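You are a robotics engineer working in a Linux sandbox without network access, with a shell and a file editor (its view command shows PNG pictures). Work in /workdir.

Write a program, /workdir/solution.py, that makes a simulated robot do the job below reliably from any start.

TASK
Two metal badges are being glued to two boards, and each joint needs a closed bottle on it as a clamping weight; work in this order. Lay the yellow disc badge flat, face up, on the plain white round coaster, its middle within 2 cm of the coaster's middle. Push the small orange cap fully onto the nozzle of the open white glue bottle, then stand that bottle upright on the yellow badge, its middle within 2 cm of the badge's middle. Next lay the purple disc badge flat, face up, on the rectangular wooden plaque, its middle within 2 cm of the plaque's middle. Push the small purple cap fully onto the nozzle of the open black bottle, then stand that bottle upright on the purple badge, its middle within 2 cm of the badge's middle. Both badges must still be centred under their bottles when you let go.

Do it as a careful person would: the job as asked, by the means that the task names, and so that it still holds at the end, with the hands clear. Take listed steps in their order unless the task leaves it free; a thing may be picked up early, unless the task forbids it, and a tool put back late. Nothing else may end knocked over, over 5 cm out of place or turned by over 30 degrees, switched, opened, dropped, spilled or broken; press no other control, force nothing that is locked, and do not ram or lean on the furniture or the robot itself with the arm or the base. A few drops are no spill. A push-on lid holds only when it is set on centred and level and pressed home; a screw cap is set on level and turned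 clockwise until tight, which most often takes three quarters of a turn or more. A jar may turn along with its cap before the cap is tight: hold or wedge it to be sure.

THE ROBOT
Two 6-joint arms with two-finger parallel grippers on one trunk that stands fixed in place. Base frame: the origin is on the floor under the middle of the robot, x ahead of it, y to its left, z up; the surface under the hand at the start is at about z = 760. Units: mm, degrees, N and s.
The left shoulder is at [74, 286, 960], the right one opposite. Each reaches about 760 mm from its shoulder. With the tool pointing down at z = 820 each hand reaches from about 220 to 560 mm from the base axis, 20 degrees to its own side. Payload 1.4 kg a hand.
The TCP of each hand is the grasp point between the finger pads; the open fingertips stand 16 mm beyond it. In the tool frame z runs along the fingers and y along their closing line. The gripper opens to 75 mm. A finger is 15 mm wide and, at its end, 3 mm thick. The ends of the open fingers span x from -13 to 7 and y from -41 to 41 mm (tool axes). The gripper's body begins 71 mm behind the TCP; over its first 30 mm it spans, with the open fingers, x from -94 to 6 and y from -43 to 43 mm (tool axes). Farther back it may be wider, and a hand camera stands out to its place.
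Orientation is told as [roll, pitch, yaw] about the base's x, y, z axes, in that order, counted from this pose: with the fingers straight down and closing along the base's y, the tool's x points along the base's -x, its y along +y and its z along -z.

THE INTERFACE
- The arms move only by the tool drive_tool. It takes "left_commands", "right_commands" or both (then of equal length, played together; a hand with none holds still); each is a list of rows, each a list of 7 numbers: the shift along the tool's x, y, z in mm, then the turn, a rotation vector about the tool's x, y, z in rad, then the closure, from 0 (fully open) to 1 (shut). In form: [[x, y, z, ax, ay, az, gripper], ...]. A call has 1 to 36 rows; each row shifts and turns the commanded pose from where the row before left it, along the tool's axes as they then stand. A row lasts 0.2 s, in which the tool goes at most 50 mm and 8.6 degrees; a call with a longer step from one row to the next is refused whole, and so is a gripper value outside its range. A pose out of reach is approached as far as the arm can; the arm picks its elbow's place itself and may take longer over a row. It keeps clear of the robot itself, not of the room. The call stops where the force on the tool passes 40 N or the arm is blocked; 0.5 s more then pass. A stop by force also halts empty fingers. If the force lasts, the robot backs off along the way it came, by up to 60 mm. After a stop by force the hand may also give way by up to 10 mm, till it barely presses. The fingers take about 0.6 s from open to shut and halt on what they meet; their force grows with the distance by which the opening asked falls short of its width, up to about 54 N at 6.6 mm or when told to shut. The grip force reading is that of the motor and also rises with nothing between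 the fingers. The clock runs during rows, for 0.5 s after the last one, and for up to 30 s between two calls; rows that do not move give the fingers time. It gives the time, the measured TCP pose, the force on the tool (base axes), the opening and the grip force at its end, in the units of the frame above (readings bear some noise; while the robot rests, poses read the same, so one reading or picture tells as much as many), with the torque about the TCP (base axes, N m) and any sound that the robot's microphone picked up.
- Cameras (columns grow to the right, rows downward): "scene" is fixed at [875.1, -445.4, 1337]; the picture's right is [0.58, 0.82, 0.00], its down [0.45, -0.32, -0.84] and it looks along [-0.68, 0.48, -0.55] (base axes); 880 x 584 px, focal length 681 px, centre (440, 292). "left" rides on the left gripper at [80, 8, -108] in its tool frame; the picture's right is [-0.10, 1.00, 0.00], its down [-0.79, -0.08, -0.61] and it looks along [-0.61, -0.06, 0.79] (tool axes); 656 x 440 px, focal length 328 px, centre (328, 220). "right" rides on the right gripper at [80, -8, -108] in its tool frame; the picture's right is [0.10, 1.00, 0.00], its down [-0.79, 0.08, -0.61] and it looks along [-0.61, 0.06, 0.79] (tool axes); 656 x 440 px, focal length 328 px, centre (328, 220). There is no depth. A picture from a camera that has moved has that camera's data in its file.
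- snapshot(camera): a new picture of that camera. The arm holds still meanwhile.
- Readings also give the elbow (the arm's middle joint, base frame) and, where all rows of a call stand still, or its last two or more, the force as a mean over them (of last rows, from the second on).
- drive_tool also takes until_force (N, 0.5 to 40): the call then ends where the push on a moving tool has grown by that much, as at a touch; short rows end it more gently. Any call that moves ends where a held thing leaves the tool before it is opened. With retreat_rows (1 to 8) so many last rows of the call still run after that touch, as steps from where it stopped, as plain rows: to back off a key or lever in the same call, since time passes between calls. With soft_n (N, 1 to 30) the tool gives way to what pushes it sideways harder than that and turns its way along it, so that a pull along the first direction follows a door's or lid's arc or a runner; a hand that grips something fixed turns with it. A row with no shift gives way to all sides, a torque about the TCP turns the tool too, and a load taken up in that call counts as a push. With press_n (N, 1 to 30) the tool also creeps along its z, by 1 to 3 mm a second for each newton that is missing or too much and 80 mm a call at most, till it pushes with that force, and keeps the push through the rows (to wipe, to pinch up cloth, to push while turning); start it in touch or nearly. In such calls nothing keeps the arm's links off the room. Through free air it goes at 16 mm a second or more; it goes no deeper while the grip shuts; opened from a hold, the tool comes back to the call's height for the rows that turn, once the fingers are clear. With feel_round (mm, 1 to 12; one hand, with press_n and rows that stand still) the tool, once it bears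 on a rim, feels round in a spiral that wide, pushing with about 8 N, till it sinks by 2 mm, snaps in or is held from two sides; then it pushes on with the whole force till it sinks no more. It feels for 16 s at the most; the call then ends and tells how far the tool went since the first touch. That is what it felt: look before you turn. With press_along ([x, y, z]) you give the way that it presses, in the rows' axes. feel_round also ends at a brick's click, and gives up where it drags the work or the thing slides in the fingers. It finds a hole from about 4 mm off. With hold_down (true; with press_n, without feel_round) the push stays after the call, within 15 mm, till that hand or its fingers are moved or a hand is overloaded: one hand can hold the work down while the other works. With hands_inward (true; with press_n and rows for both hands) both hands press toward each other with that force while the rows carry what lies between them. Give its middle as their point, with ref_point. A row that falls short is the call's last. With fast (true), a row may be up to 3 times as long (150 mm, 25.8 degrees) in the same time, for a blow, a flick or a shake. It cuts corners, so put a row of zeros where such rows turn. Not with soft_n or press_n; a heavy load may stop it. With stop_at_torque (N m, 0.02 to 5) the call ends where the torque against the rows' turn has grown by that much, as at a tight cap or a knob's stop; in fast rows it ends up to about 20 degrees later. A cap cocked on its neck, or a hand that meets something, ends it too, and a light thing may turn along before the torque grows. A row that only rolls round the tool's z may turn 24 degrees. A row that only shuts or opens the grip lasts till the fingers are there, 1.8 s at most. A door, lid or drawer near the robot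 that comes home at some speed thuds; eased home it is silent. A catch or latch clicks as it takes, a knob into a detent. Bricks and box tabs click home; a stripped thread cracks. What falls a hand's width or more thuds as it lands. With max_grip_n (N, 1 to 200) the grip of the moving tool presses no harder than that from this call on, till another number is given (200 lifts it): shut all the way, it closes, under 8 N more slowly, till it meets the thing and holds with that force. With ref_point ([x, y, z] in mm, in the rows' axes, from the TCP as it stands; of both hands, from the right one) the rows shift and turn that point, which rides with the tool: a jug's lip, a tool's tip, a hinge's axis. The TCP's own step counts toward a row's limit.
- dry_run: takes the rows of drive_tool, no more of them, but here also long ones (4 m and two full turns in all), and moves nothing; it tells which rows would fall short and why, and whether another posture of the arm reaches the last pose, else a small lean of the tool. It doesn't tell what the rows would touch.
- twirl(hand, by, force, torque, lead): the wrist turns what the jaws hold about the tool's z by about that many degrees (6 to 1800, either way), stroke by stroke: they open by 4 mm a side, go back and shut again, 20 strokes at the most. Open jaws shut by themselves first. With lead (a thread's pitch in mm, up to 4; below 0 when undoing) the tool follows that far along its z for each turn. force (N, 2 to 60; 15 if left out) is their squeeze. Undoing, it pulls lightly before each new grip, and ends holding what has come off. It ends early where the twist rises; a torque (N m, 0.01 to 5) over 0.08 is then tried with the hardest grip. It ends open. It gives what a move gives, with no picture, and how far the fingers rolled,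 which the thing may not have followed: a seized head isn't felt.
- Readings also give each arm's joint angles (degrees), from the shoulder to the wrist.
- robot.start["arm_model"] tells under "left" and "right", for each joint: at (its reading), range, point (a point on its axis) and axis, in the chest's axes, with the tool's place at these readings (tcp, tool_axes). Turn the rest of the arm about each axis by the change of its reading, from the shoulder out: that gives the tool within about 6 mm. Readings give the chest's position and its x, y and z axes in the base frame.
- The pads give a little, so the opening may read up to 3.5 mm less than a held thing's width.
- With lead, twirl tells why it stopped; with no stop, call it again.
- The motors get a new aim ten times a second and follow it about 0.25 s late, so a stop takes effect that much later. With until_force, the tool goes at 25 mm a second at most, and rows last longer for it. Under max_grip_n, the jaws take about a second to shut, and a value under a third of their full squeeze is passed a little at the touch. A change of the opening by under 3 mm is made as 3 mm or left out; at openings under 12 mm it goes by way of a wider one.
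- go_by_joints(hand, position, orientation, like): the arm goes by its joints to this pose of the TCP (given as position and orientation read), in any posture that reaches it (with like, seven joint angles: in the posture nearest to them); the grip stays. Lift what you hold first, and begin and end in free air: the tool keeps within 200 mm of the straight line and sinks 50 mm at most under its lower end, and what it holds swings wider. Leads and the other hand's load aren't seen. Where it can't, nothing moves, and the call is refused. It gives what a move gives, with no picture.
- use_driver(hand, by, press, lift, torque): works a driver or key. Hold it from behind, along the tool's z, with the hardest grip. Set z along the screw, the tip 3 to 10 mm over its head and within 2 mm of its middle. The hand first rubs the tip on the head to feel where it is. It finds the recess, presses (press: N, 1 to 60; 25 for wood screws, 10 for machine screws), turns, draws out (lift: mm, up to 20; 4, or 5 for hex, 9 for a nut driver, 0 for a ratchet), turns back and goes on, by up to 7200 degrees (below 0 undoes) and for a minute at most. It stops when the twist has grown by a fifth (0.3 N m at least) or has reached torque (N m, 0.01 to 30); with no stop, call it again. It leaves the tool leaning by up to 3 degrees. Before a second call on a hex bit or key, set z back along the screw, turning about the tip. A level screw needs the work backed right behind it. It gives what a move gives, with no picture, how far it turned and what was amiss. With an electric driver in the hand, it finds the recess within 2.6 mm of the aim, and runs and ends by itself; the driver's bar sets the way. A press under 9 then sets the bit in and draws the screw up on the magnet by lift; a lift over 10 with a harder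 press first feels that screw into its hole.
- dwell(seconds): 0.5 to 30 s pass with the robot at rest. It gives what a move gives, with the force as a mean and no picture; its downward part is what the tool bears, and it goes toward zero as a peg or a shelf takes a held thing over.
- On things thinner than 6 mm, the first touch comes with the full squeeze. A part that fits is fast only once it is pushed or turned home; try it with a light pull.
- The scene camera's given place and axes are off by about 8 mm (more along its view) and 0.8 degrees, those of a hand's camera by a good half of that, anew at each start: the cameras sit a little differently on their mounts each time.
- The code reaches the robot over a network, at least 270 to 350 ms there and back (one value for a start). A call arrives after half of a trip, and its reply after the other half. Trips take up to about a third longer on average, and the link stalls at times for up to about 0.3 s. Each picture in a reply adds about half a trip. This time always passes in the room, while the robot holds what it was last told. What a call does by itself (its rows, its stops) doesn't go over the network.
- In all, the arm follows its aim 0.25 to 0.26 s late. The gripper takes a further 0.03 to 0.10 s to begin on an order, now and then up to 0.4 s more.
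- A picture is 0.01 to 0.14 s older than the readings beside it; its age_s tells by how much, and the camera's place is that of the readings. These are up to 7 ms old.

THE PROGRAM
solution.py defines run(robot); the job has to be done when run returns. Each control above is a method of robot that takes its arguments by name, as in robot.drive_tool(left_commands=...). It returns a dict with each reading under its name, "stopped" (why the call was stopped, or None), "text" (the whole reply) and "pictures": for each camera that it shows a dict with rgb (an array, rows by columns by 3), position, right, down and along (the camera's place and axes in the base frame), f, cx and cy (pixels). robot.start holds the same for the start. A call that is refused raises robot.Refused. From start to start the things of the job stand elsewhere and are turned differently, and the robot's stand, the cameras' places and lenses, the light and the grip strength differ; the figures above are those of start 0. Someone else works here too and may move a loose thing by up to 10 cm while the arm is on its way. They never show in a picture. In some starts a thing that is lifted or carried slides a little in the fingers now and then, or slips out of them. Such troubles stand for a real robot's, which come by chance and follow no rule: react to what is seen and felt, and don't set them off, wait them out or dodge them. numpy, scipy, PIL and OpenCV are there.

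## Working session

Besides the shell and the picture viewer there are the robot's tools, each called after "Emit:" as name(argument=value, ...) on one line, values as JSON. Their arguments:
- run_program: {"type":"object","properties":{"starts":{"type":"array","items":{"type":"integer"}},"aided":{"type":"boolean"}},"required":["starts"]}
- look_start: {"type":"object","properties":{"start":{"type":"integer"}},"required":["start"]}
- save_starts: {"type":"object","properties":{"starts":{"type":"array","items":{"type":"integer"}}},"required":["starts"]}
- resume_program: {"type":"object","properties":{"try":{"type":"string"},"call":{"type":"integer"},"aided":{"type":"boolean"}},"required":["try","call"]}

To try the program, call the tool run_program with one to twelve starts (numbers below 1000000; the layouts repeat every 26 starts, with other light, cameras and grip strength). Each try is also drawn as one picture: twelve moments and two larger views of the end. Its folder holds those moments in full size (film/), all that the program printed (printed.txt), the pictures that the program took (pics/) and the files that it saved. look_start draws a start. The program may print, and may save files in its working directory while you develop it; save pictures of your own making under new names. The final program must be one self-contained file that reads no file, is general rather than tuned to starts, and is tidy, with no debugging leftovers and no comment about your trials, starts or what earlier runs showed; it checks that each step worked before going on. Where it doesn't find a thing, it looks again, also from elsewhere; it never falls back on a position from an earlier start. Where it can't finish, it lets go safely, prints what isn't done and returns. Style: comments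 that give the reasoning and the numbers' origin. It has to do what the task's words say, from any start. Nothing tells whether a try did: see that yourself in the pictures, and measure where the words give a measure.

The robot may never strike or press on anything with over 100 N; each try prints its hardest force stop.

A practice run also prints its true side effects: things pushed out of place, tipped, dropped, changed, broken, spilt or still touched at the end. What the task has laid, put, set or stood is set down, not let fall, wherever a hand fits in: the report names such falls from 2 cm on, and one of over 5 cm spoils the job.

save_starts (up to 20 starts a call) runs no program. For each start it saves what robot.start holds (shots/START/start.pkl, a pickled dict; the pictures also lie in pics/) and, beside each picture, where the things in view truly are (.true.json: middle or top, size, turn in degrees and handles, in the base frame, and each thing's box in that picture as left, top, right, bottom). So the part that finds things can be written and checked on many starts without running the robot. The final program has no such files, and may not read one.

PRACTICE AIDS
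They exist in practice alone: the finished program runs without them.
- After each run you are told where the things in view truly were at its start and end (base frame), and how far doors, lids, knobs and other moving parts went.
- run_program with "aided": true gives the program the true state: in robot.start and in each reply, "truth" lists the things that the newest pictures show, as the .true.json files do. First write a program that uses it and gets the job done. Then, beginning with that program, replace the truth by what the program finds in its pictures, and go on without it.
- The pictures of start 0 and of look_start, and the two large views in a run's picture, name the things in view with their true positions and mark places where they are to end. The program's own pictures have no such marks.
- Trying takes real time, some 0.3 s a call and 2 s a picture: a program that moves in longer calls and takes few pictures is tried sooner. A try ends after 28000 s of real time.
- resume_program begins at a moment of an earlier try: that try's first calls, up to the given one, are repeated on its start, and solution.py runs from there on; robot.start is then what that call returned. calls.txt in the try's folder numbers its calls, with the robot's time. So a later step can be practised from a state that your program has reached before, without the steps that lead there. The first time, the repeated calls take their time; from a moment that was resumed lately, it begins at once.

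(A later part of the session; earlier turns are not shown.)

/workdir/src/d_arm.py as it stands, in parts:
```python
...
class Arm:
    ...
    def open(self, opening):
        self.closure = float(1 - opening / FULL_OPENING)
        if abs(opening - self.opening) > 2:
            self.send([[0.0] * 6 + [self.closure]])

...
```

Emit:
run_program(starts=[6,7,8,9,10,11,12,13], aided=true)

```text
start 6: the program ran to its end; ended at 220 s after 145 calls; force stops 0; side effects: none; picture: runs/012_start6/film.png
truly, at the start (base frame, mm): badge blank middle [410.0, 220.0, 763.0], turned -90.0 degrees; blank coaster middle [500.0, 180.0, 762.0], turned -90.0 degrees; glue bottle middle [500.0, 300.0, 832.0], turned -90.0 degrees; badge blank middle [400.0, -70.0, 763.0], turned -90.0 degrees; wooden plaque middle [500.0, -20.0, 767.0], turned -90.0 degrees; resin bottle middle [500.0, -160.0, 832.0], turned -90.0 degrees; resin bottle cap middle [400.0, 120.0, 773.0], turned -90.0 degrees; glue bottle cap middle [400.0, 40.0, 773.0], turned -90.0 degrees
truly, at the end (base frame, mm): badge blank middle [500.0, 179.0, 767.0], turned -80.0 degrees; blank coaster middle [500.0, 180.0, 762.0], turned -90.0 degrees; glue bottle middle [504.0, 180.0, 842.0], turned -106.0 degrees; wooden plaque middle [500.0, -20.0, 767.0], turned -90.0 degrees; resin bottle middle [500.0, -18.0, 852.0], turned -75.0 degrees; glue bottle cap middle [504.0, 180.0, 905.0], turned -68.0 degrees; order card middle [620.0, 410.0, 760.0], turned -86.0 degrees
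truly, parts that move: flamingo pencil pouch zip slider slides from 0 (shut) to 209 (open) mm: 0 at the start, 0 to 0 on the way, 0 at the end; flamingo pencil pouch flap turns from 0 (shut) to 40 (open) degrees: -0 at the start, -0 to -0 on the way, -0 at the end; mailer lid turns from 0 (shut) to 115 (open) degrees: 105 at the start, 105 to 105 on the way, 105 at the end
Bringing the yellow badge to the coaster.
Bringing the orange cap to the white bottle.
Bringing the white bottle to the yellow badge.
Bringing the purple badge to the plaque.
Bringing the purple cap to the black bottle.
Bringing the black bottle to the purple badge.
Done: both badges are centred on their boards, each under its closed bottle.

start 7: the program ran to its end; ended at 204 s after 138 calls; force stops 0; side effects: none; picture: runs/012_start7/film.png
truly, at the start (base frame, mm): badge blank middle [360.0, 120.0, 763.0], turned -90.0 degrees; blank coaster middle [450.0, 80.0, 762.0], turned -90.0 degrees; glue bottle middle [450.0, 200.0, 832.0], turned -90.0 degrees; badge blank middle [350.0, -170.0, 763.0], turned -90.0 degrees; wooden plaque middle [450.0, -120.0, 767.0], turned -90.0 degrees; resin bottle middle [450.0, -260.0, 832.0], turned -90.0 degrees; glue bottle cap middle [350.0, -60.0, 773.0], turned -90.0 degrees; resin bottle cap middle [350.0, 20.0, 773.0], turned -90.0 degrees
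truly, at the end (base frame, mm): badge blank middle [451.0, 82.0, 767.0], turned -88.0 degrees; blank coaster middle [450.0, 80.0, 762.0], turned -90.0 degrees; glue bottle middle [452.0, 82.0, 842.0], turned -105.0 degrees; badge blank middle [449.0, -120.0, 777.0], turned -90.0 degrees; wooden plaque middle [450.0, -120.0, 767.0], turned -90.0 degrees; resin bottle middle [450.0, -122.0, 852.0], turned -71.0 degrees; mailer lid middle [558.0, 580.0, 913.0], turned to 105.0 degrees (shut 0.0, open 115.0); mailer box middle [450.0, 580.0, 790.0], turned -90.0 degrees; resin bottle cap middle [451.0, -122.0, 916.0], turned -101.0 degrees; glue bottle cap middle [452.0, 82.0, 905.0], turned -67.0 degrees; order card middle [570.0, 310.0, 760.0], turned -86.0 degrees; eraser middle [620.0, 450.0, 766.0], turned -70.0 degrees
truly, parts that move: flamingo pencil pouch zip slider slides from 0 (shut) to 209 (open) mm: 0 at the start, 0 to 0 on the way, 0 at the end; flamingo pencil pouch flap turns from 0 (shut) to 40 (open) degrees: -0 at the start, -0 to -0 on the way, -0 at the end; mailer lid turns from 0 (shut) to 115 (open) degrees: 105 at the start, 105 to 105 on the way, 105 at the end
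Bringing the yellow badge to the coaster.
Bringing the orange cap to the white bottle.
Bringing the white bottle to the yellow badge.
Bringing the purple badge to the plaque.
Bringing the purple cap to the black bottle.
Bringing the black bottle to the purple badge.
Done: both badges are centred on their boards, each under its closed bottle.

start 8: the program ran to its end; ended at 212 s after 140 calls; force stops 0; side effects: none; picture: runs/012_start8/film.png
truly, at the start (base frame, mm): badge blank middle [360.0, 170.0, 763.0], turned -90.0 degrees; blank coaster middle [450.0, 130.0, 762.0], turned -90.0 degrees; glue bottle middle [450.0, 250.0, 832.0], turned -90.0 degrees; badge blank middle [350.0, -120.0, 763.0], turned -90.0 degrees; wooden plaque middle [450.0, -70.0, 767.0], turned -90.0 degrees; resin bottle middle [450.0, -210.0, 832.0], turned -90.0 degrees; resin bottle cap middle [350.0, 70.0, 773.0], turned -90.0 degrees; glue bottle cap middle [350.0, -10.0, 773.0], turned -90.0 degrees; order card middle [570.0, 360.0, 760.0], turned -86.0 degrees; toy brick box middle [659.0, -2.0, 775.0], turned -170.0 degrees
truly, at the end (base frame, mm): badge blank middle [450.0, 130.0, 767.0], turned -90.0 degrees; blank coaster middle [450.0, 130.0, 762.0], turned -90.0 degrees; glue bottle middle [449.0, 129.0, 842.0], turned -107.0 degrees; badge blank middle [450.0, -71.0, 777.0], turned -91.0 degrees; wooden plaque middle [450.0, -70.0, 767.0], turned -90.0 degrees; resin bottle middle [452.0, -72.0, 852.0], turned -72.0 degrees; glue bottle cap middle [449.0, 129.0, 905.0], turned -68.0 degrees; order card middle [570.0, 360.0, 760.0], turned -86.0 degrees; resin bottle cap middle [452.0, -72.0, 916.0], turned -99.0 degrees
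truly, parts that move: flamingo pencil pouch zip slider slides from 0 (shut) to 209 (open) mm: 0 at the start, 0 to 0 on the way, 0 at the end; flamingo pencil pouch flap turns from 0 (shut) to 40 (open) degrees: -0 at the start, -0 to -0 on the way, -0 at the end; mailer lid turns from 0 (shut) to 115 (open) degrees: 105 at the start, 105 to 105 on the way, 105 at the end
Bringing the yellow badge to the coaster.
Bringing the orange cap to the white bottle.
Bringing the white bottle to the yellow badge.
Bringing the purple badge to the plaque.
Bringing the purple cap to the black bottle.
Bringing the black bottle to the purple badge.
Done: both badges are centred on their boards, each under its closed bottle.

start 9: the program ran to its end; ended at 718 s after 165 calls; force stops 0; side effects: none; picture: runs/012_start9/film.png
truly, at the start (base frame, mm): badge blank middle [360.0, 170.0, 763.0], turned -90.0 degrees; blank coaster middle [450.0, 130.0, 762.0], turned -90.0 degrees; glue bottle middle [450.0, 250.0, 832.0], turned -90.0 degrees; badge blank middle [350.0, -120.0, 763.0], turned -90.0 degrees; wooden plaque middle [450.0, -70.0, 767.0], turned -90.0 degrees; resin bottle middle [450.0, -210.0, 832.0], turned -90.0 degrees; resin bottle cap middle [350.0, 70.0, 773.0], turned -90.0 degrees; glue bottle cap middle [350.0, -10.0, 773.0], turned -90.0 degrees; order card middle [570.0, 360.0, 760.0], turned -86.0 degrees
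truly, at the end (base frame, mm): badge blank middle [451.0, 130.0, 767.0], turned -90.0 degrees; blank coaster middle [450.0, 130.0, 762.0], turned -90.0 degrees; glue bottle middle [493.0, 261.0, 832.0], turned -89.0 degrees; badge blank middle [450.0, -72.0, 777.0], turned -91.0 degrees; wooden plaque middle [450.0, -70.0, 767.0], turned -90.0 degrees; resin bottle middle [450.0, -210.0, 832.0], turned -90.0 degrees; resin bottle cap middle [450.0, -210.0, 896.0], turned -116.0 degrees; glue bottle cap middle [493.0, 261.0, 896.0], turned -49.0 degrees; mailer lid middle [558.0, 630.0, 913.0], turned to 105.0 degrees (shut 0.0, open 115.0); mailer box middle [450.0, 630.0, 790.0], turned -90.0 degrees; order card middle [570.0, 360.0, 760.0], turned -86.0 degrees; eraser middle [620.0, 500.0, 766.0], turned -70.0 degrees
truly, parts that move: flamingo pencil pouch zip slider slides from 0 (shut) to 209 (open) mm: 0 at the start, 0 to 0 on the way, 0 at the end; flamingo pencil pouch flap turns from 0 (shut) to 40 (open) degrees: -0 at the start, -0 to -0 on the way, -0 at the end; mailer lid turns from 0 (shut) to 115 (open) degrees: 105 at the start, 105 to 105 on the way, 105 at the end
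Bringing the yellow badge to the coaster.
Bringing the orange cap to the white bottle.
Bringing the white bottle to the yellow badge.
Bringing the purple badge to the plaque.
Bringing the purple cap to the black bottle.
Bringing the yellow badge to the coaster.
Setback: no hand can take the yellow badge.
Bringing the yellow badge to the coaster.
Setback: no hand can take the yellow badge.
Bringing the yellow badge to the coaster.
Setback: no hand can take the yellow badge.
Bringing the yellow badge to the coaster.
Setback: no hand can take the yellow badge.
Bringing the yellow badge to the coaster.
Setback: no hand can take the yellow badge.
Bringing the yellow badge to the coaster.
Setback: no hand can take the yellow badge.
Bringing the yellow badge to the coaster.
Setback: no hand can take the yellow badge.
Bringing the yellow badge to the coaster.
Setback: no hand can take the yellow badge.
Bringing the yellow badge to the coaster.
Setback: no hand can take the yellow badge.
Bringing the yellow badge to the coaster.
Setback: no hand can take the yellow badge.
Bringing the yellow badge to the coaster.
Setback: no hand can take the yellow badge.
Bringing the yellow badge to the coaster.
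Setback: no hand can take the yellow badge.
Bringing the yellow badge to the coaster.
Setback: no hand can take the yellow badge.
Bringing the yellow badge to the coaster.
Setback: no hand can take the yellow badge.
Bringing the yellow badge to the coaster.
Setback: no hand can take the yellow badge.
Bringing the yellow badge to the coaster.
Setback: no hand can take the yellow badge.
Bringing the yellow badge to the coaster.
Setback: no hand can take the yellow badge.
Bringing the yellow badge to the coaster.
Setback: no hand can take the yellow badge.
Bringing the yellow badge to the coaster.
Setback: no hand can take the yellow badge.
Bringing the yellow badge to the coaster.
Setback: no hand can take the yellow badge.
Bringing the yellow badge to the coaster.
Setback: no hand can take the yellow badge.
Bringing the yellow badge to the coaster.
Setback: no hand can take the yellow badge.
Bringing the yellow badge to the coaster.
Setback: no hand can take the yellow badge.
Bringing the yellow badge to the coaster.
Setback: no hand can take the yellow badge.
Not done: the yellow badge is not on the coaster.
Not done: the white bottle is not on the yellow badge.
Not done: the black bottle is not on the purple badge.

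start 10: the program ran to its end; ended at 155 s after 98 calls; force stops 0; side effects: glue tipped; picture: runs/012_start10/film.png
truly, at the start (base frame, mm): badge blank middle [310.0, 170.0, 763.0], turned -90.0 degrees; blank coaster middle [400.0, 130.0, 762.0], turned -90.0 degrees; glue bottle middle [400.0, 250.0, 832.0], turned -90.0 degrees; badge blank middle [300.0, -120.0, 763.0], turned -90.0 degrees; wooden plaque middle [400.0, -70.0, 767.0], turned -90.0 degrees; resin bottle middle [400.0, -210.0, 832.0], turned -90.0 degrees; resin bottle cap middle [300.0, 70.0, 773.0], turned -90.0 degrees; glue bottle cap middle [300.0, -10.0, 773.0], turned -90.0 degrees; order card middle [520.0, 360.0, 760.0], turned -86.0 degrees; toy brick box middle [609.0, -2.0, 775.0], turned -170.0 degrees; flamingo pencil pouch flap middle [590.0, -178.0, 773.0], turned to -0.0 degrees (shut 0.0, open 40.0); square highlighter middle [631.0, -50.0, 767.0], turned 87.0 degrees; square highlighter middle [640.0, -62.0, 767.0], turned 88.0 degrees; flamingo pencil pouch zip slider middle [646.0, -81.0, 785.0], slid to 0.0 (shut 0.0, open 209.0)
truly, at the end (base frame, mm): badge blank middle [404.0, 131.0, 767.0], turned -67.0 degrees; blank coaster middle [401.0, 132.0, 762.0], turned -91.0 degrees; glue bottle middle [615.0, 159.0, 784.0], turned -150.0 degrees; wooden plaque middle [400.0, -70.0, 767.0], turned -90.0 degrees; resin bottle middle [400.0, -210.0, 832.0], turned -90.0 degrees; mailer lid middle [508.0, 630.0, 913.0], turned to 105.0 degrees (shut 0.0, open 115.0); order card middle [520.0, 360.0, 760.0], turned -86.0 degrees; eraser middle [570.0, 500.0, 766.0], turned -70.0 degrees; resin bottle cap middle [300.0, 70.0, 773.0],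 turned -90.0 degrees
truly, parts that move: flamingo pencil pouch flap turns from 0 (shut) to 40 (open) degrees: -0 at the start, -0 to -0 on the way, -0 at the end; flamingo pencil pouch zip slider slides from 0 (shut) to 209 (open) mm: 0 at the start, 0 to 0 on the way, 0 at the end; mailer lid turns from 0 (shut) to 115 (open) degrees: 105 at the start, 105 to 105 on the way, 105 at the end
Bringing the yellow badge to the coaster.
Bringing the orange cap to the white bottle.
Bringing the white bottle to the yellow badge.
Bringing the yellow badge to the coaster.
The white bottle (lying) is nowhere to be seen.
Not done: the white bottle is not on the yellow badge.
Not done: the purple badge is not on the plaque.
Not done: the purple cap is not on the black bottle.
Not done: the black bottle is not on the purple badge.

start 11: the program ran to its end; ended at 338 s after 215 calls; force stops 0; side effects: none; picture: runs/012_start11/film.png
truly, at the start (base frame, mm): badge blank middle [360.0, 270.0, 763.0], turned -90.0 degrees; blank coaster middle [450.0, 230.0, 762.0], turned -90.0 degrees; glue bottle middle [450.0, 350.0, 832.0], turned -90.0 degrees; badge blank middle [350.0, -20.0, 763.0], turned -90.0 degrees; wooden plaque middle [450.0, 30.0, 767.0], turned -90.0 degrees; resin bottle middle [450.0, -110.0, 832.0], turned -90.0 degrees; resin bottle cap middle [350.0, 170.0, 773.0], turned -90.0 degrees; glue bottle cap middle [350.0, 90.0, 773.0], turned -90.0 degrees; order card middle [570.0, 460.0, 760.0], turned -86.0 degrees; flamingo pencil pouch flap middle [640.0, -78.0, 773.0], turned to -0.0 degrees (shut 0.0, open 40.0)
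truly, at the end (base frame, mm): blank coaster middle [450.0, 230.0, 762.0], turned -90.0 degrees; glue bottle middle [452.0, 230.0, 842.0], turned -109.0 degrees; badge blank middle [452.0, 58.0, 777.0], turned -59.0 degrees; wooden plaque middle [451.0, 58.0, 767.0], turned -100.0 degrees; resin bottle middle [452.0, 56.0, 852.0], turned -69.0 degrees; glue bottle cap middle [452.0, 230.0, 905.0], turned -64.0 degrees; order card middle [570.0, 460.0, 760.0], turned -86.0 degrees; resin bottle cap middle [452.0, 56.0, 916.0], turned -106.0 degrees; mailer lid middle [558.0, 730.0, 913.0], turned to 105.0 degrees (shut 0.0, open 115.0); mailer box middle [450.0, 730.0, 790.0], turned -90.0 degrees
truly, parts that move: flamingo pencil pouch flap turns from 0 (shut) to 40 (open) degrees: -0 at the start, -0 to -0 on the way, -0 at the end; flamingo pencil pouch zip slider slides from 0 (shut) to 209 (open) mm: 0 at the start, 0 to 0 on the way, 0 at the end; mailer lid turns from 0 (shut) to 115 (open) degrees: 105 at the start, 105 to 105 on the way, 105 at the end
Bringing the yellow badge to the coaster.
Bringing the orange cap to the white bottle.
Bringing the white bottle to the yellow badge.
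Bringing the purple badge to the plaque.
Bringing the purple cap to the black bottle.
Bringing the black bottle to the purple badge.
Setback: the purple badge is not where it was.
Bringing the black bottle to the purple badge.
Bringing the purple badge to the plaque.
Bringing the black bottle to the purple badge.
Done: both badges are centred on their boards, each under its closed bottle.

start 12: the program ran to its end; ended at 235 s after 154 calls; force stops 0; side effects: none; picture: runs/012_start12/film.png
truly, at the start (base frame, mm): badge blank middle [460.0, 70.0, 763.0], turned -90.0 degrees; blank coaster middle [550.0, 30.0, 762.0], turned -90.0 degrees; glue bottle middle [550.0, 150.0, 832.0], turned -90.0 degrees; badge blank middle [450.0, -220.0, 763.0], turned -90.0 degrees; wooden plaque middle [550.0, -170.0, 767.0], turned -90.0 degrees; resin bottle middle [550.0, -310.0, 832.0], turned -90.0 degrees; glue bottle cap middle [450.0, -110.0, 773.0], turned -90.0 degrees; resin bottle cap middle [450.0, -30.0, 773.0], turned -90.0 degrees; mailer box middle [550.0, 530.0, 790.0], turned -90.0 degrees; mailer lid middle [658.0, 530.0, 913.0], turned to 105.0 degrees (shut 0.0, open 115.0)
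truly, at the end (base frame, mm): blank coaster middle [550.0, 30.0, 762.0], turned -90.0 degrees; glue bottle middle [549.0, 29.0, 842.0], turned -102.0 degrees; badge blank middle [550.0, -170.0, 777.0], turned -87.0 degrees; wooden plaque middle [550.0, -170.0, 767.0], turned -90.0 degrees; resin bottle middle [550.0, -169.0, 852.0], turned -73.0 degrees; resin bottle cap middle [550.0, -169.0, 916.0], turned -109.0 degrees
truly, parts that move: mailer lid turns from 0 (shut) to 115 (open) degrees: 105 at the start, 105 to 105 on the way, 105 at the end; flamingo pencil pouch zip slider slides from 0 (shut) to 209 (open) mm: 0 at the start, 0 to 0 on the way, 0 at the end; flamingo pencil pouch flap turns from 0 (shut) to 40 (open) degrees: -0 at the start, -0 to -0 on the way, -0 at the end
Bringing the yellow badge to the coaster.
Bringing the orange cap to the white bottle.
Bringing the white bottle to the yellow badge.
Bringing the purple badge to the plaque.
Bringing the purple cap to the black bottle.
Bringing the black bottle to the purple badge.
Done: both badges are centred on their boards, each under its closed bottle.

start 13: the program ran to its end; ended at 228 s after 147 calls; force stops 0; side effects: none; picture: runs/012_start13/film.png
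truly, at the start (base frame, mm): badge blank middle [410.0, 170.0, 763.0], turned -90.0 degrees; blank coaster middle [500.0, 130.0, 762.0], turned -90.0 degrees; glue bottle middle [500.0, 250.0, 832.0], turned -90.0 degrees; badge blank middle [400.0, -120.0, 763.0], turned -90.0 degrees; wooden plaque middle [500.0, -70.0, 767.0], turned -90.0 degrees; resin bottle middle [500.0, -210.0, 832.0], turned -90.0 degrees; glue bottle cap middle [400.0, -10.0, 773.0], turned -90.0 degrees; resin bottle cap middle [400.0, 70.0, 773.0], turned -90.0 degrees; mailer box middle [500.0, 630.0, 790.0], turned -90.0 degrees; mailer lid middle [608.0, 630.0, 913.0], turned to 105.0 degrees (shut 0.0, open 115.0)
truly, at the end (base frame, mm): badge blank middle [501.0, 130.0, 767.0], turned -90.0 degrees; blank coaster middle [500.0, 130.0, 762.0], turned -90.0 degrees; glue bottle middle [501.0, 130.0, 842.0], turned -104.0 degrees; badge blank middle [501.0, -70.0, 777.0], turned -84.0 degrees; wooden plaque middle [500.0, -70.0, 767.0], turned -90.0 degrees; resin bottle middle [500.0, -70.0, 852.0], turned -74.0 degrees; glue bottle cap middle [501.0, 130.0, 905.0], turned -69.0 degrees; mailer box middle [500.0, 630.0, 790.0], turned -90.0 degrees; resin bottle cap middle [500.0, -70.0, 916.0], turned -98.0 degrees; mailer lid middle [608.0, 630.0, 913.0], turned to 105.0 degrees (shut 0.0, open 115.0); order card middle [620.0, 360.0, 760.0], turned -86.0 degrees
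truly, parts that move: mailer lid turns from 0 (shut) to 115 (open) degrees: 105 at the start, 105 to 105 on the way, 105 at the end; flamingo pencil pouch zip slider slides from 0 (shut) to 209 (open) mm: 0 at the start, 0 to 0 on the way, 0 at the end; flamingo pencil pouch flap turns from 0 (shut) to 40 (open) degrees: -0 at the start, -0 to -0 on the way, -0 at the end
Bringing the yellow badge to the coaster.
Bringing the orange cap to the white bottle.
Bringing the white bottle to the yellow badge.
Bringing the purple badge to the plaque.
Setback: the purple badge has been moved.
Bringing the purple badge to the plaque.
Bringing the purple cap to the black bottle.
Bringing the black bottle to the purple badge.
Done: both badges are centred on their boards, each under its closed bottle.
```

```bash
cd /workdir; python3 t_events.py 12 | grep -v snap; python3 replay.py 12:10 | cut -c1-250 > /tmp/r10.txt;  sed -n '52,105p' /tmp/r10.txt
```

```text
runs/012_start10
  yellow badge: calls 61->62 t=93 [399. 130. 767.] -> [406.  95. 767.] tilt 2 hands [401. 135. 869.] [ 283. -404. 1020.]
  yellow badge: calls 63->64 t=96 [406.  95. 767.] -> [414.  66. 764.] tilt 4 hands [416.  99. 865.] [ 283. -405. 1020.]
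  white bottle: calls 70->71 t=110 [486.  85. 784.] -> [615. 159. 784.] tilt 90 hands [357. 124. 891.] [ 283. -405. 1020.]
  orange cap: calls 70->71 t=110 [519.  30. 783.] -> [647. 104. 784.] tilt 90 hands [357. 124. 891.] [ 283. -405. 1020.]
runs/012_start11
  purple badge: calls 131->132 t=204 [449.  30. 777.] -> [449.  57. 777.] tilt 0 hands [398. -15. 902.] [ 299. -411. 1023.]
  plaque: calls 131->132 t=204 [450.  30. 767.] -> [451.  58. 767.] tilt 0 hands [398. -15. 902.] [ 299. -411. 1023.]
  purple badge: calls 139->140 t=212 [449.  57. 777.] -> [487.  77. 777.] tilt 0 hands [446.  44. 900.] [ 300. -411. 1023.]
runs/012_start12
runs/012_start13
  purple badge: calls 72->73 t=116 [ 400. -120.  763.] -> [403. -61. 763.] tilt 0 hands [ 278.  408. 1019.] [ 390. -117.  827.]
  purple badge: calls 73->74 t=116 [403. -61. 763.] -> [404. -49. 763.] tilt 0 hands [ 278.  408. 1019.] [ 390. -117.  827.]
runs/012_start6
runs/012_start7
runs/012_start8
runs/012_start9
 47 l t71 n5 push_on/move tcp [397.6 251.9 956.3] miss [ 0.1  0.3 -0.2] [0.1 0.2 0. ] F [ 0.2 -0.2 -2.5] w 45.1
 48 LOOK left push_on/see err [ 9.3 -3.6  2.1 -2.1 -3.4  0.6] wbe[10.5 -1. ] ybe[10.  -0.8] cr[ 9.8 -1.1] pe[ 7.6 -1.2] 
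Bringing the white bottle to the yellow badge.
 49 l t73 n1 take/open tcp [397.4 251.2 959.2] went [0.1 0.1 2.4] F [ 1.9 -0.9 -0.9] w 75.1
 50 l t75 n6 take/travel/move tcp [337.8 258.7 872.5] miss [-0.4 -0.8  0.8] [ 0.2  0.1 -0.2] F [ 2.7 -0.5  0.9] w 75.1
 51 LOOK left take/see err [10.8 -3.6  6.6 -2.3 -3.3 -0.1] wbe[10.4 -2.3] ybe[10.2 -1.9] cr[10.2 -2.4] pe[ 8.  -2.3] 
 52 l t78 n6 take/move tcp [400.9 249.2 845. ] miss [-1.4  0.3 -1.7] [ 0.1  0.6 -0.2] F [-3.   0.5  1.5] w 75.1
 53 LOOK left take/see err [10.6 -2.7  6.9 -2.3 -3.2  0.1] wbe[10.9 -2. ] ybe[10.4 -2. ] cr[10.3 -2.4] 
 54 l t80 n6 take/settle/move tcp [402.  249.9 846. ] miss [-0.8  0.7 -0.6] [ 0.3  0.5 -0.1] F [-0.7  0.1  2.2] w 75.1
 55 l t82 n1 take/relax tcp [402.3 251.  846. ] went [ 0.3  1.1 -0. ] F [-1.7 -0.1 -0.9] w 75.1
 56 l t84 n3 take/shut tcp [402.3 251.1 846. ] went [ 0.   0.1 -0. ] F [ 0.4 -0.4 -0.4] w 47.2
 57 l t86 n5 take/move tcp [402.1 252.1 867.2] miss [-0.2  1.  -0.9] [0.1 0.2 0.1] F [-0.2 -1.2  0.1] w 47.0
 58 LOOK left take err [ 9.8 -4.   7.2 -2.2 -3.1  0.1] ybe[10.5 -1.8] cr[10.4 -2.2]  HELD err [23.1 -3.3 21.4] tilt true 1 est 0.4 fit [-0.3 -3.2 -0.4] sup 0.58 seen 0.69 sc -0.07 0.34 [ 6.  4. -4.]
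 59 LOOK scene  err [-5.9 -0.3 -2.6 -0.1 -0.2 -0.7] bbe[ 9.1 -1.3] 
 60 l t90 n7 set_down/travel/move tcp [410.3 183.6 878.4] miss [-2.5  1.3 -2.6] [-0.   0.6  0.1] F [-3.4  0.6 -1.2] w 47.0
 61 LOOK left set_down/see err [ 8.5 -4.1  7.5 -2.3 -2.7  0.5] ybe[10.7 -1.9] cr[10.5 -2.2] pe[ 8. -2.]  HELD err [21.6 -7.7 21.5] tilt true 2 est 0.6 fit [ 0.1 -3.2  0.6] sup 0.61 seen 0.71 sc 0.33 0.33 [0. 0. 0.]
 62 l t93 n8 set_down/move tcp [408.5 128.9 876.3] miss [ 6.8 -3.1 13.3] [-0.5 -1.6 -0.1] F [0.4 1.4 6.4] w 47.0
 63 LOOK left set_down err [ 7.7 -6.   8.3 -2.8 -2.2  0.6] bbe[ 8.9 -0.6] ybe[10.3 -2.8](0.81) pe[ 9.1 -2.1]  HELD err [21.  -7.7 21.9] tilt true 1 est 1.6 fit [ 2.1 -1.8 -0.1] sup 0.58 seen 0.71 sc 0.35 0.40 [ 0.  0. -2.]
 64 l t96 n7 set_down/settle/move tcp [423.   92.1 873.4] miss [14.7 -4.1 10.3] [-1.3 -4.   0.4] F [ 3.3 -1.1  6. ] w 47.0
 65 l t99 n9 set_down/settle/move tcp [415.4  92.4 873.2] miss [ 7.1 -3.8 10.1] [-1.6 -4.4  0.1] F [-1.2  2.5  5.2] w 47.0
 66 l t101 n6 set_down/settle/move tcp [410.6  94.  872.9] miss [ 2.3 -2.1  9.9] [-1.6 -3.3 -0. ] F [2.4 0.  4.7] w 47.0
 67 l t103 n6 set_down/settle/move tcp [410.7  95.2 872.4] miss [ 2.4 -1.   9.4] [-1.8 -3.4  0. ] F [ 2.8 -2.4  3.5] w 47.0
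 68 l t105 n6 set_down/lower/move tcp [420.6  90.4 869.7] miss [12.3 -5.8 15.7] [-3.2 -5.8  0.1] F [-2.1  1.2  5.3] w 47.0
 69 l t107 n7 set_down/relax tcp [421.   89.9 870.3] went [ 0.4 -0.5  0.5] F [-2.3  0.4 -1.1] w 47.0
 70 l t108 n1 set_down/open tcp [420.8  89.9 870.4] went [-0.2 -0.   0.1] F [ 0.3 -0.2 -0.5] w 75.1
 71 l t110 n6 set_down/move tcp [364.1 116.7 898.3] miss [ 1.7 -1.8  2.9] [-0.3 -0.2 -0.3] F [ 3.8 -0.7 -0.4] w 75.1
 72 LOOK left set_down err [ 6.9 -8.   8.1 -3.2 -2.   0.3] bbe[ 9.  -0.3] ybe[10.4 -2.1] pbe[10.1  0.2](0.83) cr[10.7 -3.2] pe[ 9.4 -2.3]  UNKNOWN ['white bottle']
 73 l t114 n10 look_round/park/go_to_outlook/travel/move tcp [ 286.7  406.3 1019.7] miss [ 0.   0.6 -0.3] [0.1 0.2 0.2] F [-3.  -2.4 -3.8] w 75.1
 74 LOOK scene look_round err [-6.1  0.3 -2.1 -0.1 -0.3 -0.7] wbe[12.  -4.8] bbe[ 9.3 -0.6] 
Bringing the yellow badge to the coaster.
 75 l t117 n1 take/open tcp [ 286.6  406.7 1019.8] went [-0.1  0.4  0.1] F [-0.8 -0.8 -1.2] w 71.0
 76 l t120 n15 take/travel/move tcp [412.2  81.7 810.9] miss [-11.2   7.3 -10.8] [0.3 0.2 0.4] F [-3.   3.6  0.4] w 71.0
 77 LOOK left take/see err [ 8.4 -8.8  2.3 -2.6 -2.2  1.1] pcp[11.  -2.4] ybe[10.7 -3.1] pbe[10.4 -0.1] cr[11.1 -3.9] pe[ 9.2 -3. ] 
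 78 l t123 n6 take/settle/move tcp [412.7  80.7 812.2] miss [-10.9   7.4  -9.4] [ 0.1 -0.1 -0.1] F [ 6.4 -3.9 -1.1] w 71.0
 79 l t125 n6 take/settle/move tcp [418.4  76.  817.9] miss [-5.2  2.6 -3.8] [0.1 0.2 0.1] F [-0.6 -0.1  2.3] w 71.0
 80 l t127 n5 take/move tcp [424.9  64.8 778. ] miss [-2.3  0.7 -2.6] [ 0.4  0.1 -0.2] F [-2.9  2.8  1.2] w 71.0
 81 LOOK left take/see err [  7.9 -10.1   2.1  -2.6  -2.2   0.8] pcp[11.3 -2.9] ybe[10.3 -4.5] pbe[10.3  0.2] cr[11.1 -5.2] pe[ 8.4 -3.7] 
 82 l t130 n7 take/settle/move tcp [427.2  63.4 779.9] miss [ 0.3  0.8 -0.8] [ 0.2 -0.  -0.1] F [ 0.8 -0.6  2.1] w 71.0
 83 l t131 n2 take/lower/move tcp [426.3  62.4 777.4] miss [-0.6 -0.3  2.7] [ 0.2  0.2 -0. ] F [-0.5  0.6  2.5] w 71.0
 84 l t132 n2 take/relax tcp [426.4  62.3 777.8] went [ 0.1 -0.1  0.4] F [-1.3  0.3 -0.7] w 71.0
 85 l t136 n3 take/shut tcp [426.4  62.3 777.7] went [ 0.  -0.  -0.1] F [ 0.   0.  -0.3] w 37.0
 86 l t138 n4 take/move tcp [425.6  62.2 798.6] miss [-0.8 -0.1 -1.1] [ 0.1  0.1 -0.1] F [ 0.9  0.2 -2.9] w 37.0
 87 LOOK left take err [ 7.4 -9.3  2.1 -2.7 -2.7  1.1] pcp[11.6 -2. ] pbe[11.4  0.5] cr[10.8 -4.1] pe[10.  -3.3]  HELD err [10.4 -4.1 -0. ] tilt true 1 est 0.3 fit [-0.5 -0.2 -0.5] sup 1.00 seen 0.70 sc 0.56 0.56 [0. 0. 0.]
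 88 LOOK scene  err [-5.8  0.  -2.  -0.1 -0.3 -0.8] wbe[12.4 -5.3] bbe[ 9.7 -0.9] 
 89 l t142 n13 set_down/travel/move tcp [410.2 127.9 805.7] miss [-0.3 -0.5 -0.3] [ 0.2 -0.   0. ] F [ 2.1 -1.7 -2.1] w 37.0
 90 LOOK left set_down/see err [  9.1 -10.    2.4  -2.6  -2.7   0.8] pcp[11.5 -2.4] cr[11.7 -4.2] pe[10.1 -2.2]  HELD err [11.5 -4.2  0.2] tilt true 1 est 0.5 fit [-0.8 -0.2 -0.1] sup 1.00 seen 0.69 sc 0.56 0.56 [0. 0. 0.]
 91 l t145 n6 set_down/move tcp [409.5 129.1 787.4] miss [-1.7  0.6 -0.9] [ 0.4  0.4 -0.1] F [-1.2 -0.2  2. ] w 37.0
 92 LOOK left set_down err [ 9.5 -9.5  2.9 -2.5 -2.7  1. ] pcp[11.6 -2.4] cr[11.6 -4.1] pe[10.1 -1.8]  HELD err [11.7 -4.  -0.7] tilt true 1 est 0.5 fit [-0.8 -0.2 -0. ] sup 1.00 seen 0.69 sc 0.56 0.56 [0. 0. 0.]
 93 l t147 n2 set_down/lower/move tcp [413.5 126.2 782.1] miss [ 2.6 -2.3  2.6] [-0.1 -0.3 -0. ] F [-1.8  1.8  0.7] w 37.0
 94 l t148 n2 set_down/relax tcp [413.3 126.2 782.3] went [-0.2  0.   0.2] F [-0.1  0.3  0.2] w 37.0
 95 l t150 n1 set_down/open tcp [413.4 126.4 782.3] went [0.1 0.2 0. ] F [ 0.1 -0.1 -0.7] w 44.8
 96 l t152 n5 set_down/move tcp [404.6 131.  827.9] miss [0.1 0.2 0.6] [ 0.  -0.  -0.1] F [ 1.1  0.4 -2. ] w 44.8
 97 LOOK left set_down err [ 9.9 -8.4  2.5 -2.6 -2.7  1. ] pcp[11.2 -2.6] ybe[11.2 -4. ] cr[11.7 -4.2] pe[ 9.8 -2.5] 
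The white bottle (lying) is nowhere to be seen.
```

View /workdir/runs/012_start10/film.png

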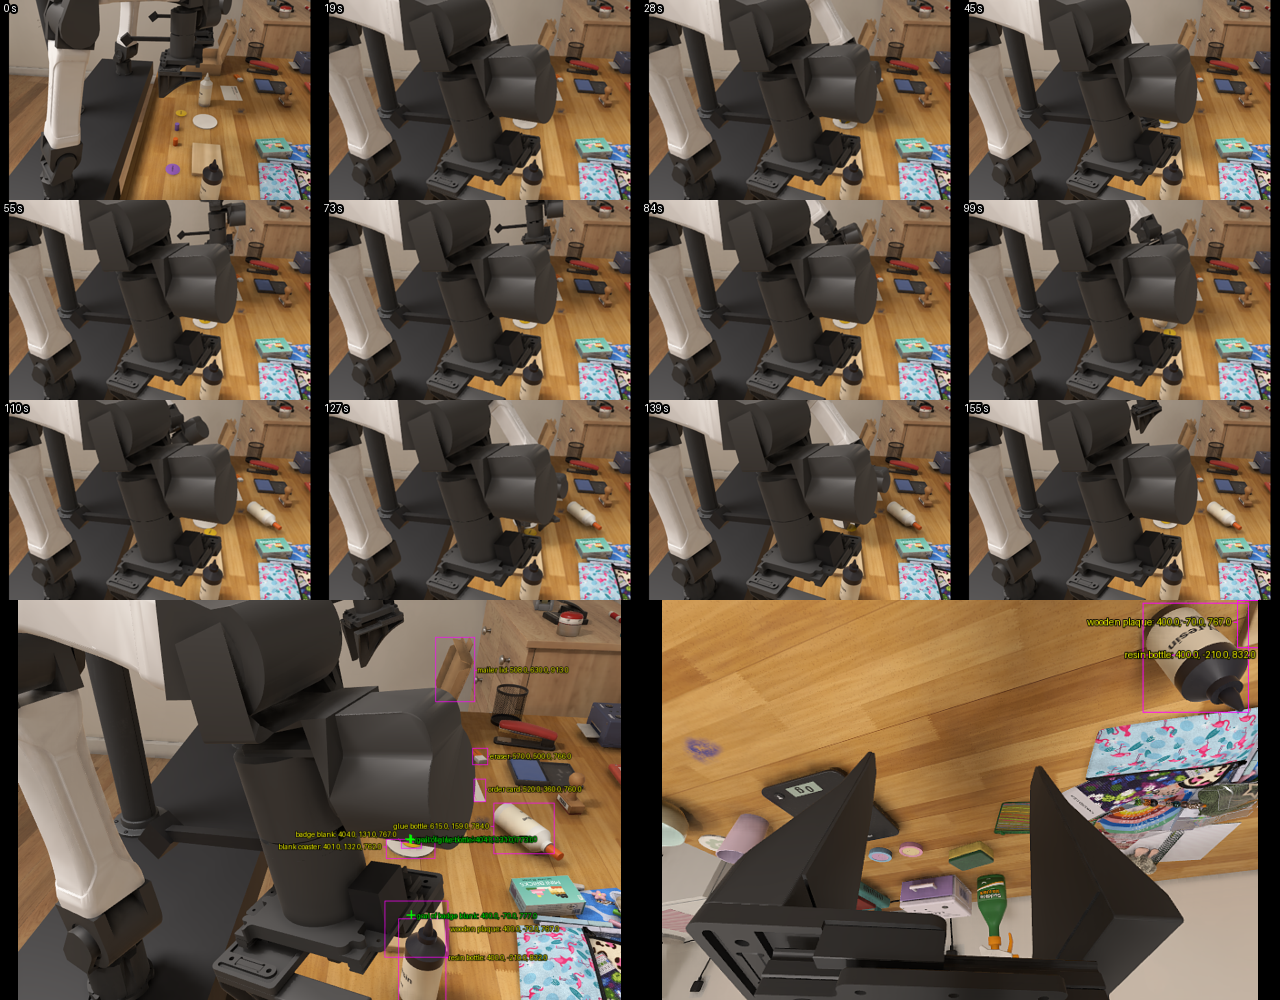

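```bash
cd /workdir; python3 replay.py 12:10 -q 53 58 61 63 >/dev/null; python3 - <<'EOF'
import pickle
L=pickle.load(open('/workdir/runs/012_start10/log.pkl','rb'))
for i in range(53,71): print(i,L[i][0],L[i][2].get('left_position'),L[i][2].get('left_gripper_width'),L[i][2].get('left_gripper_force'),[(t['centre'],t['tilt']) for t in L[i][2].get('truth') or [] if t['name']=='glue bottle'])
EOF
```

```text
53 snapshot None None None [([400.0, 250.0, 832.0], 0)]
54 drive_tool [391.4, 252.6, 839.1] 75.1 0.0 [([400.0, 250.0, 832.0], 0)]
55 drive_tool [391.7, 253.7, 839.1] 75.1 0.1 [([400.0, 250.0, 832.0], 0)]
56 drive_tool [391.7, 253.8, 839.1] 47.2 23.5 [([400.0, 250.0, 832.0], 0)]
57 drive_tool [391.6, 255.0, 860.6] 47.0 21.5 [([387.0, 253.0, 832.0], 1)]
58 snapshot None None None [([387.0, 253.0, 832.0], 1)]
59 snapshot None None None [([387.0, 253.0, 833.0], 1)]
60 drive_tool [401.2, 189.1, 871.3] 47.0 20.6 [([396.0, 189.0, 843.0], 2)]
61 snapshot None None None [([396.0, 189.0, 843.0], 2)]
62 drive_tool [400.8, 134.6, 868.6] 47.0 20.8 [([396.0, 132.0, 841.0], 1)]
63 snapshot None None None [([396.0, 132.0, 841.0], 1)]
64 drive_tool [415.6, 98.6, 864.6] 47.0 21.3 [([407.0, 97.0, 838.0], 8)]
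65 drive_tool [408.1, 99.0, 864.5] 47.0 21.6 [([397.0, 98.0, 839.0], 15)]
66 drive_tool [403.3, 100.7, 864.5] 47.0 22.2 [([390.0, 100.0, 839.0], 18)]
67 drive_tool [403.3, 101.8, 864.0] 47.0 21.8 [([389.0, 100.0, 839.0], 20)]
68 drive_tool [413.3, 96.9, 860.7] 47.0 22.4 [([397.0, 96.0, 838.0], 27)]
69 drive_tool [413.7, 96.4, 861.2] 47.0 21.2 [([396.0, 97.0, 838.0], 27)]
70 drive_tool [413.5, 96.4, 861.3] 75.1 0.1 [([486.0, 85.0, 784.0], 92)]
```

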